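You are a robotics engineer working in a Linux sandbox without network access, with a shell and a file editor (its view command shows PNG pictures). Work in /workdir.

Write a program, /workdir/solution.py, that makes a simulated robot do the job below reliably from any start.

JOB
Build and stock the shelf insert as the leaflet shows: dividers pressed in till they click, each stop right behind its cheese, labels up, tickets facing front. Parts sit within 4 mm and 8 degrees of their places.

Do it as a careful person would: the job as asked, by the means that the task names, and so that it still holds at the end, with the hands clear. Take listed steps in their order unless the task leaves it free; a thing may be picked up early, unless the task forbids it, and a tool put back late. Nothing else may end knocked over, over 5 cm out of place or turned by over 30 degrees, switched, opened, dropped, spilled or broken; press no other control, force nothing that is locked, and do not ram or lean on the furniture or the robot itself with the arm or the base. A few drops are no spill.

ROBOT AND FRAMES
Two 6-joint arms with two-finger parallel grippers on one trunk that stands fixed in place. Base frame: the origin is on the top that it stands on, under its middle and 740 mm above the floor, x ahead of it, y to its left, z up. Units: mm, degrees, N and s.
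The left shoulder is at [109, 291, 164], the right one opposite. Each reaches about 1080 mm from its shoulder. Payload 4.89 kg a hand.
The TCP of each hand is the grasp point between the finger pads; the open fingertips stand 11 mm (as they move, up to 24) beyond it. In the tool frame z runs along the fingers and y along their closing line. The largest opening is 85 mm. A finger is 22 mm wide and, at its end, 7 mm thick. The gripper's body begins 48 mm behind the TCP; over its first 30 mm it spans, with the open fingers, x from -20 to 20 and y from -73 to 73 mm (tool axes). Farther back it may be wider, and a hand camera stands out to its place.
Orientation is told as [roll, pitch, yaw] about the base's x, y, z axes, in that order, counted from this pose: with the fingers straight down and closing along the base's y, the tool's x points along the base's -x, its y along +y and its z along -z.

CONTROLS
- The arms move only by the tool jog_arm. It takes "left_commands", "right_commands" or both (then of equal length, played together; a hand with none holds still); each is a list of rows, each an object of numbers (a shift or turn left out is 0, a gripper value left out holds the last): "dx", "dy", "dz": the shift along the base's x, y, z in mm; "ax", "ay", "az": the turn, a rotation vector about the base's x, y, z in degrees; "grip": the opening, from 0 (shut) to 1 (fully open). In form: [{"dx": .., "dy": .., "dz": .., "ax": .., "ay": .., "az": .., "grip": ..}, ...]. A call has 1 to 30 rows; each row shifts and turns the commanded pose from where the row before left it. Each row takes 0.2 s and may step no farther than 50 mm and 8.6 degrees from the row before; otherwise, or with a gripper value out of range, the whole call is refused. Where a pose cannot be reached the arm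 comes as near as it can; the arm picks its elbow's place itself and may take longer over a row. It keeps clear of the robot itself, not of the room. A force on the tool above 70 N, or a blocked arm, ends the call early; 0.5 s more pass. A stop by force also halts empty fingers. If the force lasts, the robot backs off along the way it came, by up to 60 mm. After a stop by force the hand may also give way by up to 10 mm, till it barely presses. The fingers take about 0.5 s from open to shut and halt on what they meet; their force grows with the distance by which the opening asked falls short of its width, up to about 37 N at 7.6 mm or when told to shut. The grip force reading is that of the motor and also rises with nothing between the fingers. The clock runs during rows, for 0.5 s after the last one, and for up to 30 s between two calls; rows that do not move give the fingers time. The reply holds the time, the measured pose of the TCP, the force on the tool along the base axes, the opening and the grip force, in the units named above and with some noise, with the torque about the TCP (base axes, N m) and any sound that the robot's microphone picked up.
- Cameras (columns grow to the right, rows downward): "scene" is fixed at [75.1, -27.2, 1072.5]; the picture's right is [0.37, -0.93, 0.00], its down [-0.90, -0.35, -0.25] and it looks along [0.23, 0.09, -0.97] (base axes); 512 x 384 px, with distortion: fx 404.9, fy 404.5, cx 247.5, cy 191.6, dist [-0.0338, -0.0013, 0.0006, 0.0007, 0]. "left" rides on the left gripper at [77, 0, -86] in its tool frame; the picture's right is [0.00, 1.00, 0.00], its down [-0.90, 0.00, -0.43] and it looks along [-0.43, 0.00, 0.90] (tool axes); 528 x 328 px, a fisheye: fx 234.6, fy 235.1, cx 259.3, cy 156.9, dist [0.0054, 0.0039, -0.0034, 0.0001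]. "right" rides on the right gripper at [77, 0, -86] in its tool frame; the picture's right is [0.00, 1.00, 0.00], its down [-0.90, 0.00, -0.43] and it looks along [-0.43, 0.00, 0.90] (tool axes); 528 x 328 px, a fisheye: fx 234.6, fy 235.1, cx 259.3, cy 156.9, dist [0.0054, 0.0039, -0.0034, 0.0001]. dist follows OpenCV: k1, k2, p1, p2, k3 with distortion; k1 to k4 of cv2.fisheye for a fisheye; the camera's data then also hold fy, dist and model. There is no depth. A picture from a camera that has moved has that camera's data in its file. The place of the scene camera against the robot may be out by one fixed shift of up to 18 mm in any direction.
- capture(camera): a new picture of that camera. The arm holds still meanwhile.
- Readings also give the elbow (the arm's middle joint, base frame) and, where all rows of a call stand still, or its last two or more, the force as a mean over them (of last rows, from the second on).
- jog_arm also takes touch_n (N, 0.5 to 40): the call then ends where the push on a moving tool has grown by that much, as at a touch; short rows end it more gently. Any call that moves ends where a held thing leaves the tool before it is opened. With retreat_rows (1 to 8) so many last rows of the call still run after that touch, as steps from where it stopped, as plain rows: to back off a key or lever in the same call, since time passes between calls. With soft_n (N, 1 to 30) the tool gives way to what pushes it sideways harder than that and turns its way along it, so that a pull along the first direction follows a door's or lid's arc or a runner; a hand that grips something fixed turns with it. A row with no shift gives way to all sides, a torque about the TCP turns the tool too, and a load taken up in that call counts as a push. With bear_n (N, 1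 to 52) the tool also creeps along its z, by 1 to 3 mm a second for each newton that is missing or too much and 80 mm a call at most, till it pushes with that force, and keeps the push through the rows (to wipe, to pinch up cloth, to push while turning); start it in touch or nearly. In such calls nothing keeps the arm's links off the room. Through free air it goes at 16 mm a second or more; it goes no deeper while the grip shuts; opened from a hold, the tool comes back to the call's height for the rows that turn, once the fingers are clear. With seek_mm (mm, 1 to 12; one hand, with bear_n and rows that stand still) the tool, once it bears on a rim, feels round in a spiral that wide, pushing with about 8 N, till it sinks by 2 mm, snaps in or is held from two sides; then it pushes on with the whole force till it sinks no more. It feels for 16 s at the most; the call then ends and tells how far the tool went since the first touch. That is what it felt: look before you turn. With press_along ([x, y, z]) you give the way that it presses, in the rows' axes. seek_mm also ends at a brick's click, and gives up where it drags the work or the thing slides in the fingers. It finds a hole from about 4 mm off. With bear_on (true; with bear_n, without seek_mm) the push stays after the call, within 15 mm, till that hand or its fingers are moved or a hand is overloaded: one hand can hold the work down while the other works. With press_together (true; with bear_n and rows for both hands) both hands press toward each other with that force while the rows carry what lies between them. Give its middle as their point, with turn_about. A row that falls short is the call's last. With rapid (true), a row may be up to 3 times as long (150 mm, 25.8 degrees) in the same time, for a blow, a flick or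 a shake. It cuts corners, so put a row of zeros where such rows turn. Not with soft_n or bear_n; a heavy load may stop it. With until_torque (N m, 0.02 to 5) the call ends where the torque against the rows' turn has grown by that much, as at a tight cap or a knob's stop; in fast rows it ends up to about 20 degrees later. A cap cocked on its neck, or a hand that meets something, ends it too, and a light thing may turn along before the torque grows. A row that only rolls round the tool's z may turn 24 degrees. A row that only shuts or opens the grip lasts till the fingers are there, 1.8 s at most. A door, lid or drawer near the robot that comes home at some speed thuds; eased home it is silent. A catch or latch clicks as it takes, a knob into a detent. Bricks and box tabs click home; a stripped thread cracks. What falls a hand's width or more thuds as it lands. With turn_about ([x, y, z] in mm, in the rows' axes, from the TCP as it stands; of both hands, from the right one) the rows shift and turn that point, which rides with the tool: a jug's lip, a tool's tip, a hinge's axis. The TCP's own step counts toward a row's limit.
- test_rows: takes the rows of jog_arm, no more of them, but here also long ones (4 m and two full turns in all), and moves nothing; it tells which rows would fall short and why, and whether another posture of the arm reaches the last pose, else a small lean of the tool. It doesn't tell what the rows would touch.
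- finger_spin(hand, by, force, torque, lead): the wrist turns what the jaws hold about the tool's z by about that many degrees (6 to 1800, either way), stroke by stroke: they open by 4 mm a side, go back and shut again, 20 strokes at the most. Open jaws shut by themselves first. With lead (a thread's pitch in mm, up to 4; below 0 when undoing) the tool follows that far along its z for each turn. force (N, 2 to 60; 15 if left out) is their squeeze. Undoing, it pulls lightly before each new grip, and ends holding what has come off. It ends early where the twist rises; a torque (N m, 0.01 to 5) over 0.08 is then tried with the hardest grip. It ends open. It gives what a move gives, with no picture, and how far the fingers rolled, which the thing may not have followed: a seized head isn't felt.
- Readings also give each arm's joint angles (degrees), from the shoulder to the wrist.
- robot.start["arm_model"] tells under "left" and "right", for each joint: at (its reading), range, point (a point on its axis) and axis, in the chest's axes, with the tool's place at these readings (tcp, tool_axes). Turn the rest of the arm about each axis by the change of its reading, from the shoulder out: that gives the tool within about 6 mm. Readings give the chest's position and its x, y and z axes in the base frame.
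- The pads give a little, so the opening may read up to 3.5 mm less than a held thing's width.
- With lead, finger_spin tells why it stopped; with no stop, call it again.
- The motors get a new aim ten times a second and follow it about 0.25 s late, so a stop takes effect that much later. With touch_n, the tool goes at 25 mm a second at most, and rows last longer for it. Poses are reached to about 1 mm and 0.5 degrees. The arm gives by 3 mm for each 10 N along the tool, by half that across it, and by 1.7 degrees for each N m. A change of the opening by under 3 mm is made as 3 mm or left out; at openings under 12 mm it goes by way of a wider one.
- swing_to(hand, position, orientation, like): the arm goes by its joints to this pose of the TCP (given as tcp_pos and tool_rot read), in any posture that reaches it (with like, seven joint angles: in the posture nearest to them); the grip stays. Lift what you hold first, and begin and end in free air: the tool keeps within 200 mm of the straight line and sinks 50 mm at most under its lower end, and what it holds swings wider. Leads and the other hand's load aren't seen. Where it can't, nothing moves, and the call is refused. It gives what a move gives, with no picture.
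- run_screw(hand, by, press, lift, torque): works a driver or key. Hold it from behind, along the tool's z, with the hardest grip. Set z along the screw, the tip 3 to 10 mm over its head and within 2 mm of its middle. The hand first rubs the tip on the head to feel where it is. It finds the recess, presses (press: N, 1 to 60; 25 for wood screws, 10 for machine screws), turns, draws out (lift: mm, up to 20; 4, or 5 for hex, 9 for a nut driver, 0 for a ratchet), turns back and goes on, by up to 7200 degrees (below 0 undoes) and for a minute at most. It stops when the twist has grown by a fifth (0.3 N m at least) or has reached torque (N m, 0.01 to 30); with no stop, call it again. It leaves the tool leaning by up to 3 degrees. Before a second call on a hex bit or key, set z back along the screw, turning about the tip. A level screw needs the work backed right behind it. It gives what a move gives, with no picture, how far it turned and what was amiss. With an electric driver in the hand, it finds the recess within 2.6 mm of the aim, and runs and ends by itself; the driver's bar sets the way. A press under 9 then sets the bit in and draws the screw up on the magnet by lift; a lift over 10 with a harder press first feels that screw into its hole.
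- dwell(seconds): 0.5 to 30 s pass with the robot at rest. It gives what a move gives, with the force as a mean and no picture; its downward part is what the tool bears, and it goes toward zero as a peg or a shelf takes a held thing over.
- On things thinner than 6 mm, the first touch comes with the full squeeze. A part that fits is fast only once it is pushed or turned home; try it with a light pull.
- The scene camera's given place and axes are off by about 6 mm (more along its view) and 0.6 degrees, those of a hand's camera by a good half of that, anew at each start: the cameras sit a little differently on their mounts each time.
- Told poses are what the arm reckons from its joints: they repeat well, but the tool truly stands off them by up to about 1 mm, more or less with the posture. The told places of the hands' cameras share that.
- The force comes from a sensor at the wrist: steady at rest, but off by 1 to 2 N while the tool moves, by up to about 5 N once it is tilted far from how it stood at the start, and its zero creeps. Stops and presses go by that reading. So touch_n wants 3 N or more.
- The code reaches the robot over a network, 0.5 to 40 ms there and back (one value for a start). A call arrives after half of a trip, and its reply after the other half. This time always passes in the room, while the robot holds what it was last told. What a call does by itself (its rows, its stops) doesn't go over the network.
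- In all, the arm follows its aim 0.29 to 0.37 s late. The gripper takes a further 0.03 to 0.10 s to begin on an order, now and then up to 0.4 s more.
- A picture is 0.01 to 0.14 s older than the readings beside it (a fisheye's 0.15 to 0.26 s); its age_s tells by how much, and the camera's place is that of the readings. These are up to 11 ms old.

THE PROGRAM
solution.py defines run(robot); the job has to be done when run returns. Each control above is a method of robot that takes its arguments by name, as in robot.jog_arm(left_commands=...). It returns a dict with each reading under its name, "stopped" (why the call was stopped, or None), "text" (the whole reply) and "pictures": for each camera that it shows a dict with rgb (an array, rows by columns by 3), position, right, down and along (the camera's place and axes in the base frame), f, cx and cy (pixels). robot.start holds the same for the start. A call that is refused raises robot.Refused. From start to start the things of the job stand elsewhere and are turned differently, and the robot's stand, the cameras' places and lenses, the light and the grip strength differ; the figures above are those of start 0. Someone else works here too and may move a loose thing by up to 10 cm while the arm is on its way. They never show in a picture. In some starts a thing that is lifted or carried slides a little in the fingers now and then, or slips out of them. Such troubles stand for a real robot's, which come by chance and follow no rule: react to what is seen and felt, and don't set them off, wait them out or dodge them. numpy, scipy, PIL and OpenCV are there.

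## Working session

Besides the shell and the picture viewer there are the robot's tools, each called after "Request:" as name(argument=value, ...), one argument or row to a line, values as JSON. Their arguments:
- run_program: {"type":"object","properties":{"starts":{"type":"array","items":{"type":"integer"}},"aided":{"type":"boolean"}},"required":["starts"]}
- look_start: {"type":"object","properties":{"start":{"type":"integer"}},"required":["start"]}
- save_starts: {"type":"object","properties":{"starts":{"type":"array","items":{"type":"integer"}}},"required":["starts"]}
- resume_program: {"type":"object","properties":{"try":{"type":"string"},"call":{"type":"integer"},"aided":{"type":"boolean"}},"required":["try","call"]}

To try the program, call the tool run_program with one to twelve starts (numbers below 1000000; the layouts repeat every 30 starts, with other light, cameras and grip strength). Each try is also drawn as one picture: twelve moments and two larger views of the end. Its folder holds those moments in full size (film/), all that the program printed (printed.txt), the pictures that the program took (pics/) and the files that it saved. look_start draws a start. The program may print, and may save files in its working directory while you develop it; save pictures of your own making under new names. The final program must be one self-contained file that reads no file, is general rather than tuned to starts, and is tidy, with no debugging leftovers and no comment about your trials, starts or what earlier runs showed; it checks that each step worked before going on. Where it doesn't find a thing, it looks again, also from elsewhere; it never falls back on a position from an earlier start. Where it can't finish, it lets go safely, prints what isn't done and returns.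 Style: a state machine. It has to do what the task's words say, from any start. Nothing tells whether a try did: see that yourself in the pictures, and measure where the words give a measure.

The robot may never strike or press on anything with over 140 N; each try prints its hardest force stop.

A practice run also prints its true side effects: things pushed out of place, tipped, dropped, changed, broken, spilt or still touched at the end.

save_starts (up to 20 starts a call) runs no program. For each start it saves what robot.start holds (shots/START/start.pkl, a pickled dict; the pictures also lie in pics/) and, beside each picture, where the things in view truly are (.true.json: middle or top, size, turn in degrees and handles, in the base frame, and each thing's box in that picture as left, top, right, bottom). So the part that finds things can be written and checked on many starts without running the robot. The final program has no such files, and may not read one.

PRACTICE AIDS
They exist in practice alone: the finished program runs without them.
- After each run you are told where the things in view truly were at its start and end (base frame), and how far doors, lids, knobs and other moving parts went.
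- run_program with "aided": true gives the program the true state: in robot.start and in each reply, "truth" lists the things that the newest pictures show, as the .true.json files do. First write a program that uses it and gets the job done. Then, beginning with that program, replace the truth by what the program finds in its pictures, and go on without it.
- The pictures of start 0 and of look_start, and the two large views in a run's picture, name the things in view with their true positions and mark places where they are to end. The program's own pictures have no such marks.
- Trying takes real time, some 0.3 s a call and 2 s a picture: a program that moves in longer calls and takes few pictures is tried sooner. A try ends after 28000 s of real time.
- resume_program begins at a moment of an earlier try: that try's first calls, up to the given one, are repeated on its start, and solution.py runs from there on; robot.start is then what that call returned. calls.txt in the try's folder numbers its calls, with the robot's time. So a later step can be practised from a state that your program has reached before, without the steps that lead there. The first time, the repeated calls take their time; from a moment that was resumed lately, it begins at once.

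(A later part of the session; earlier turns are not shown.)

View /workdir/tmp/v.png

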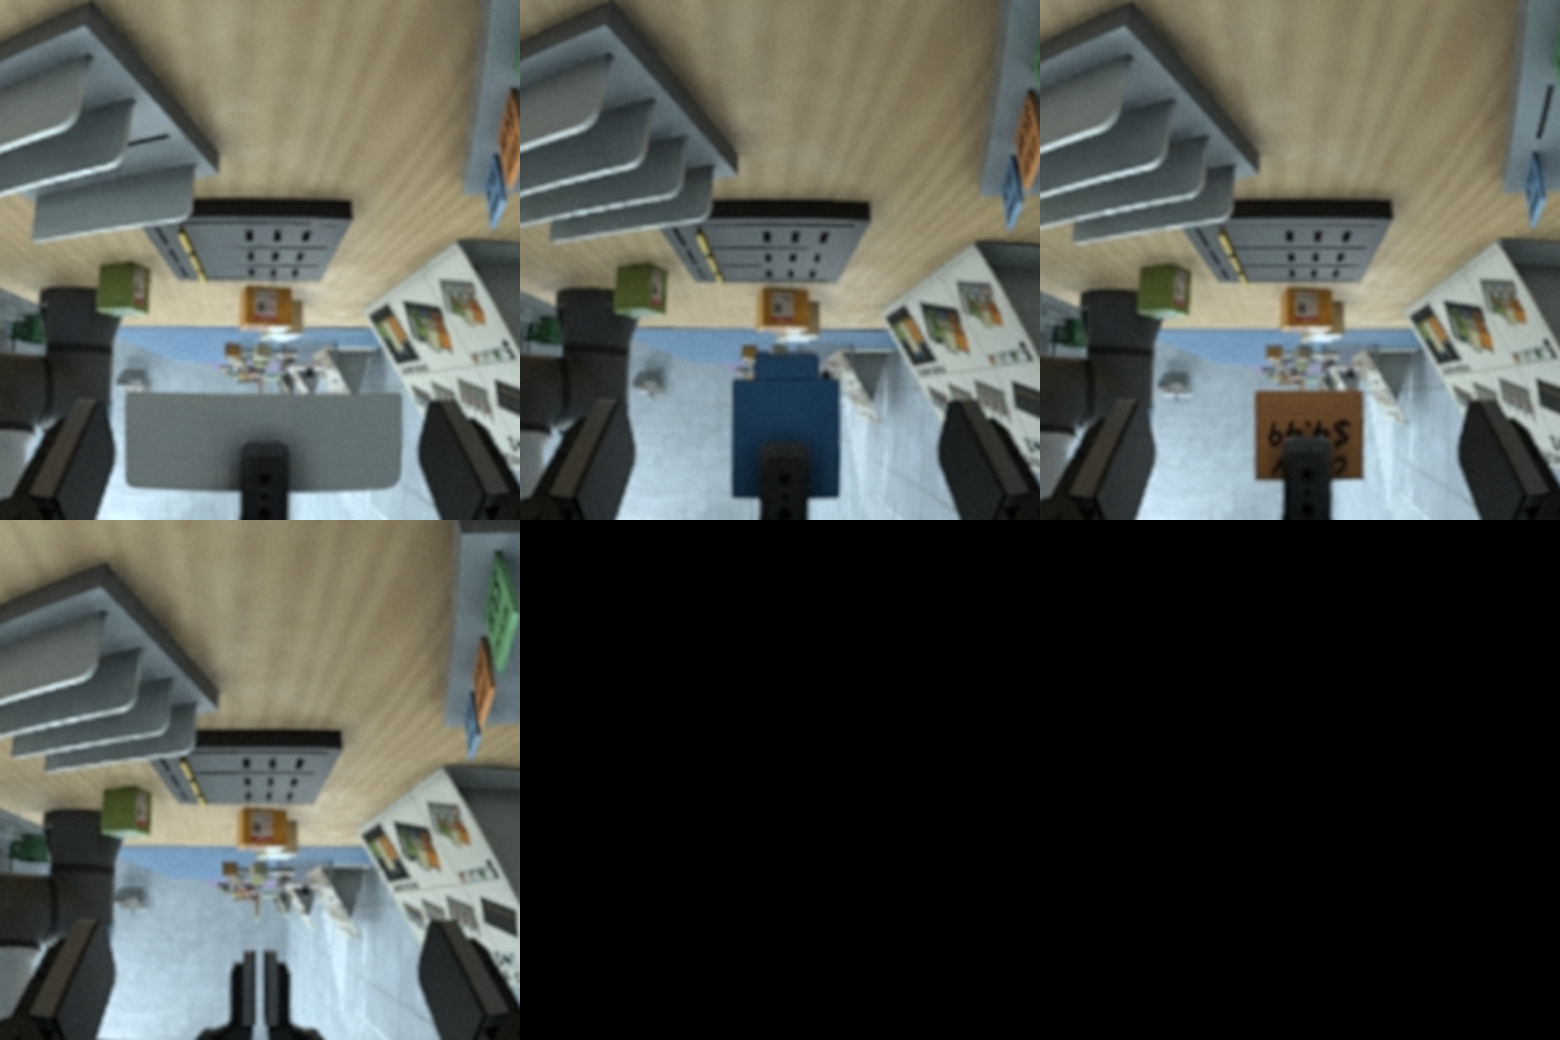

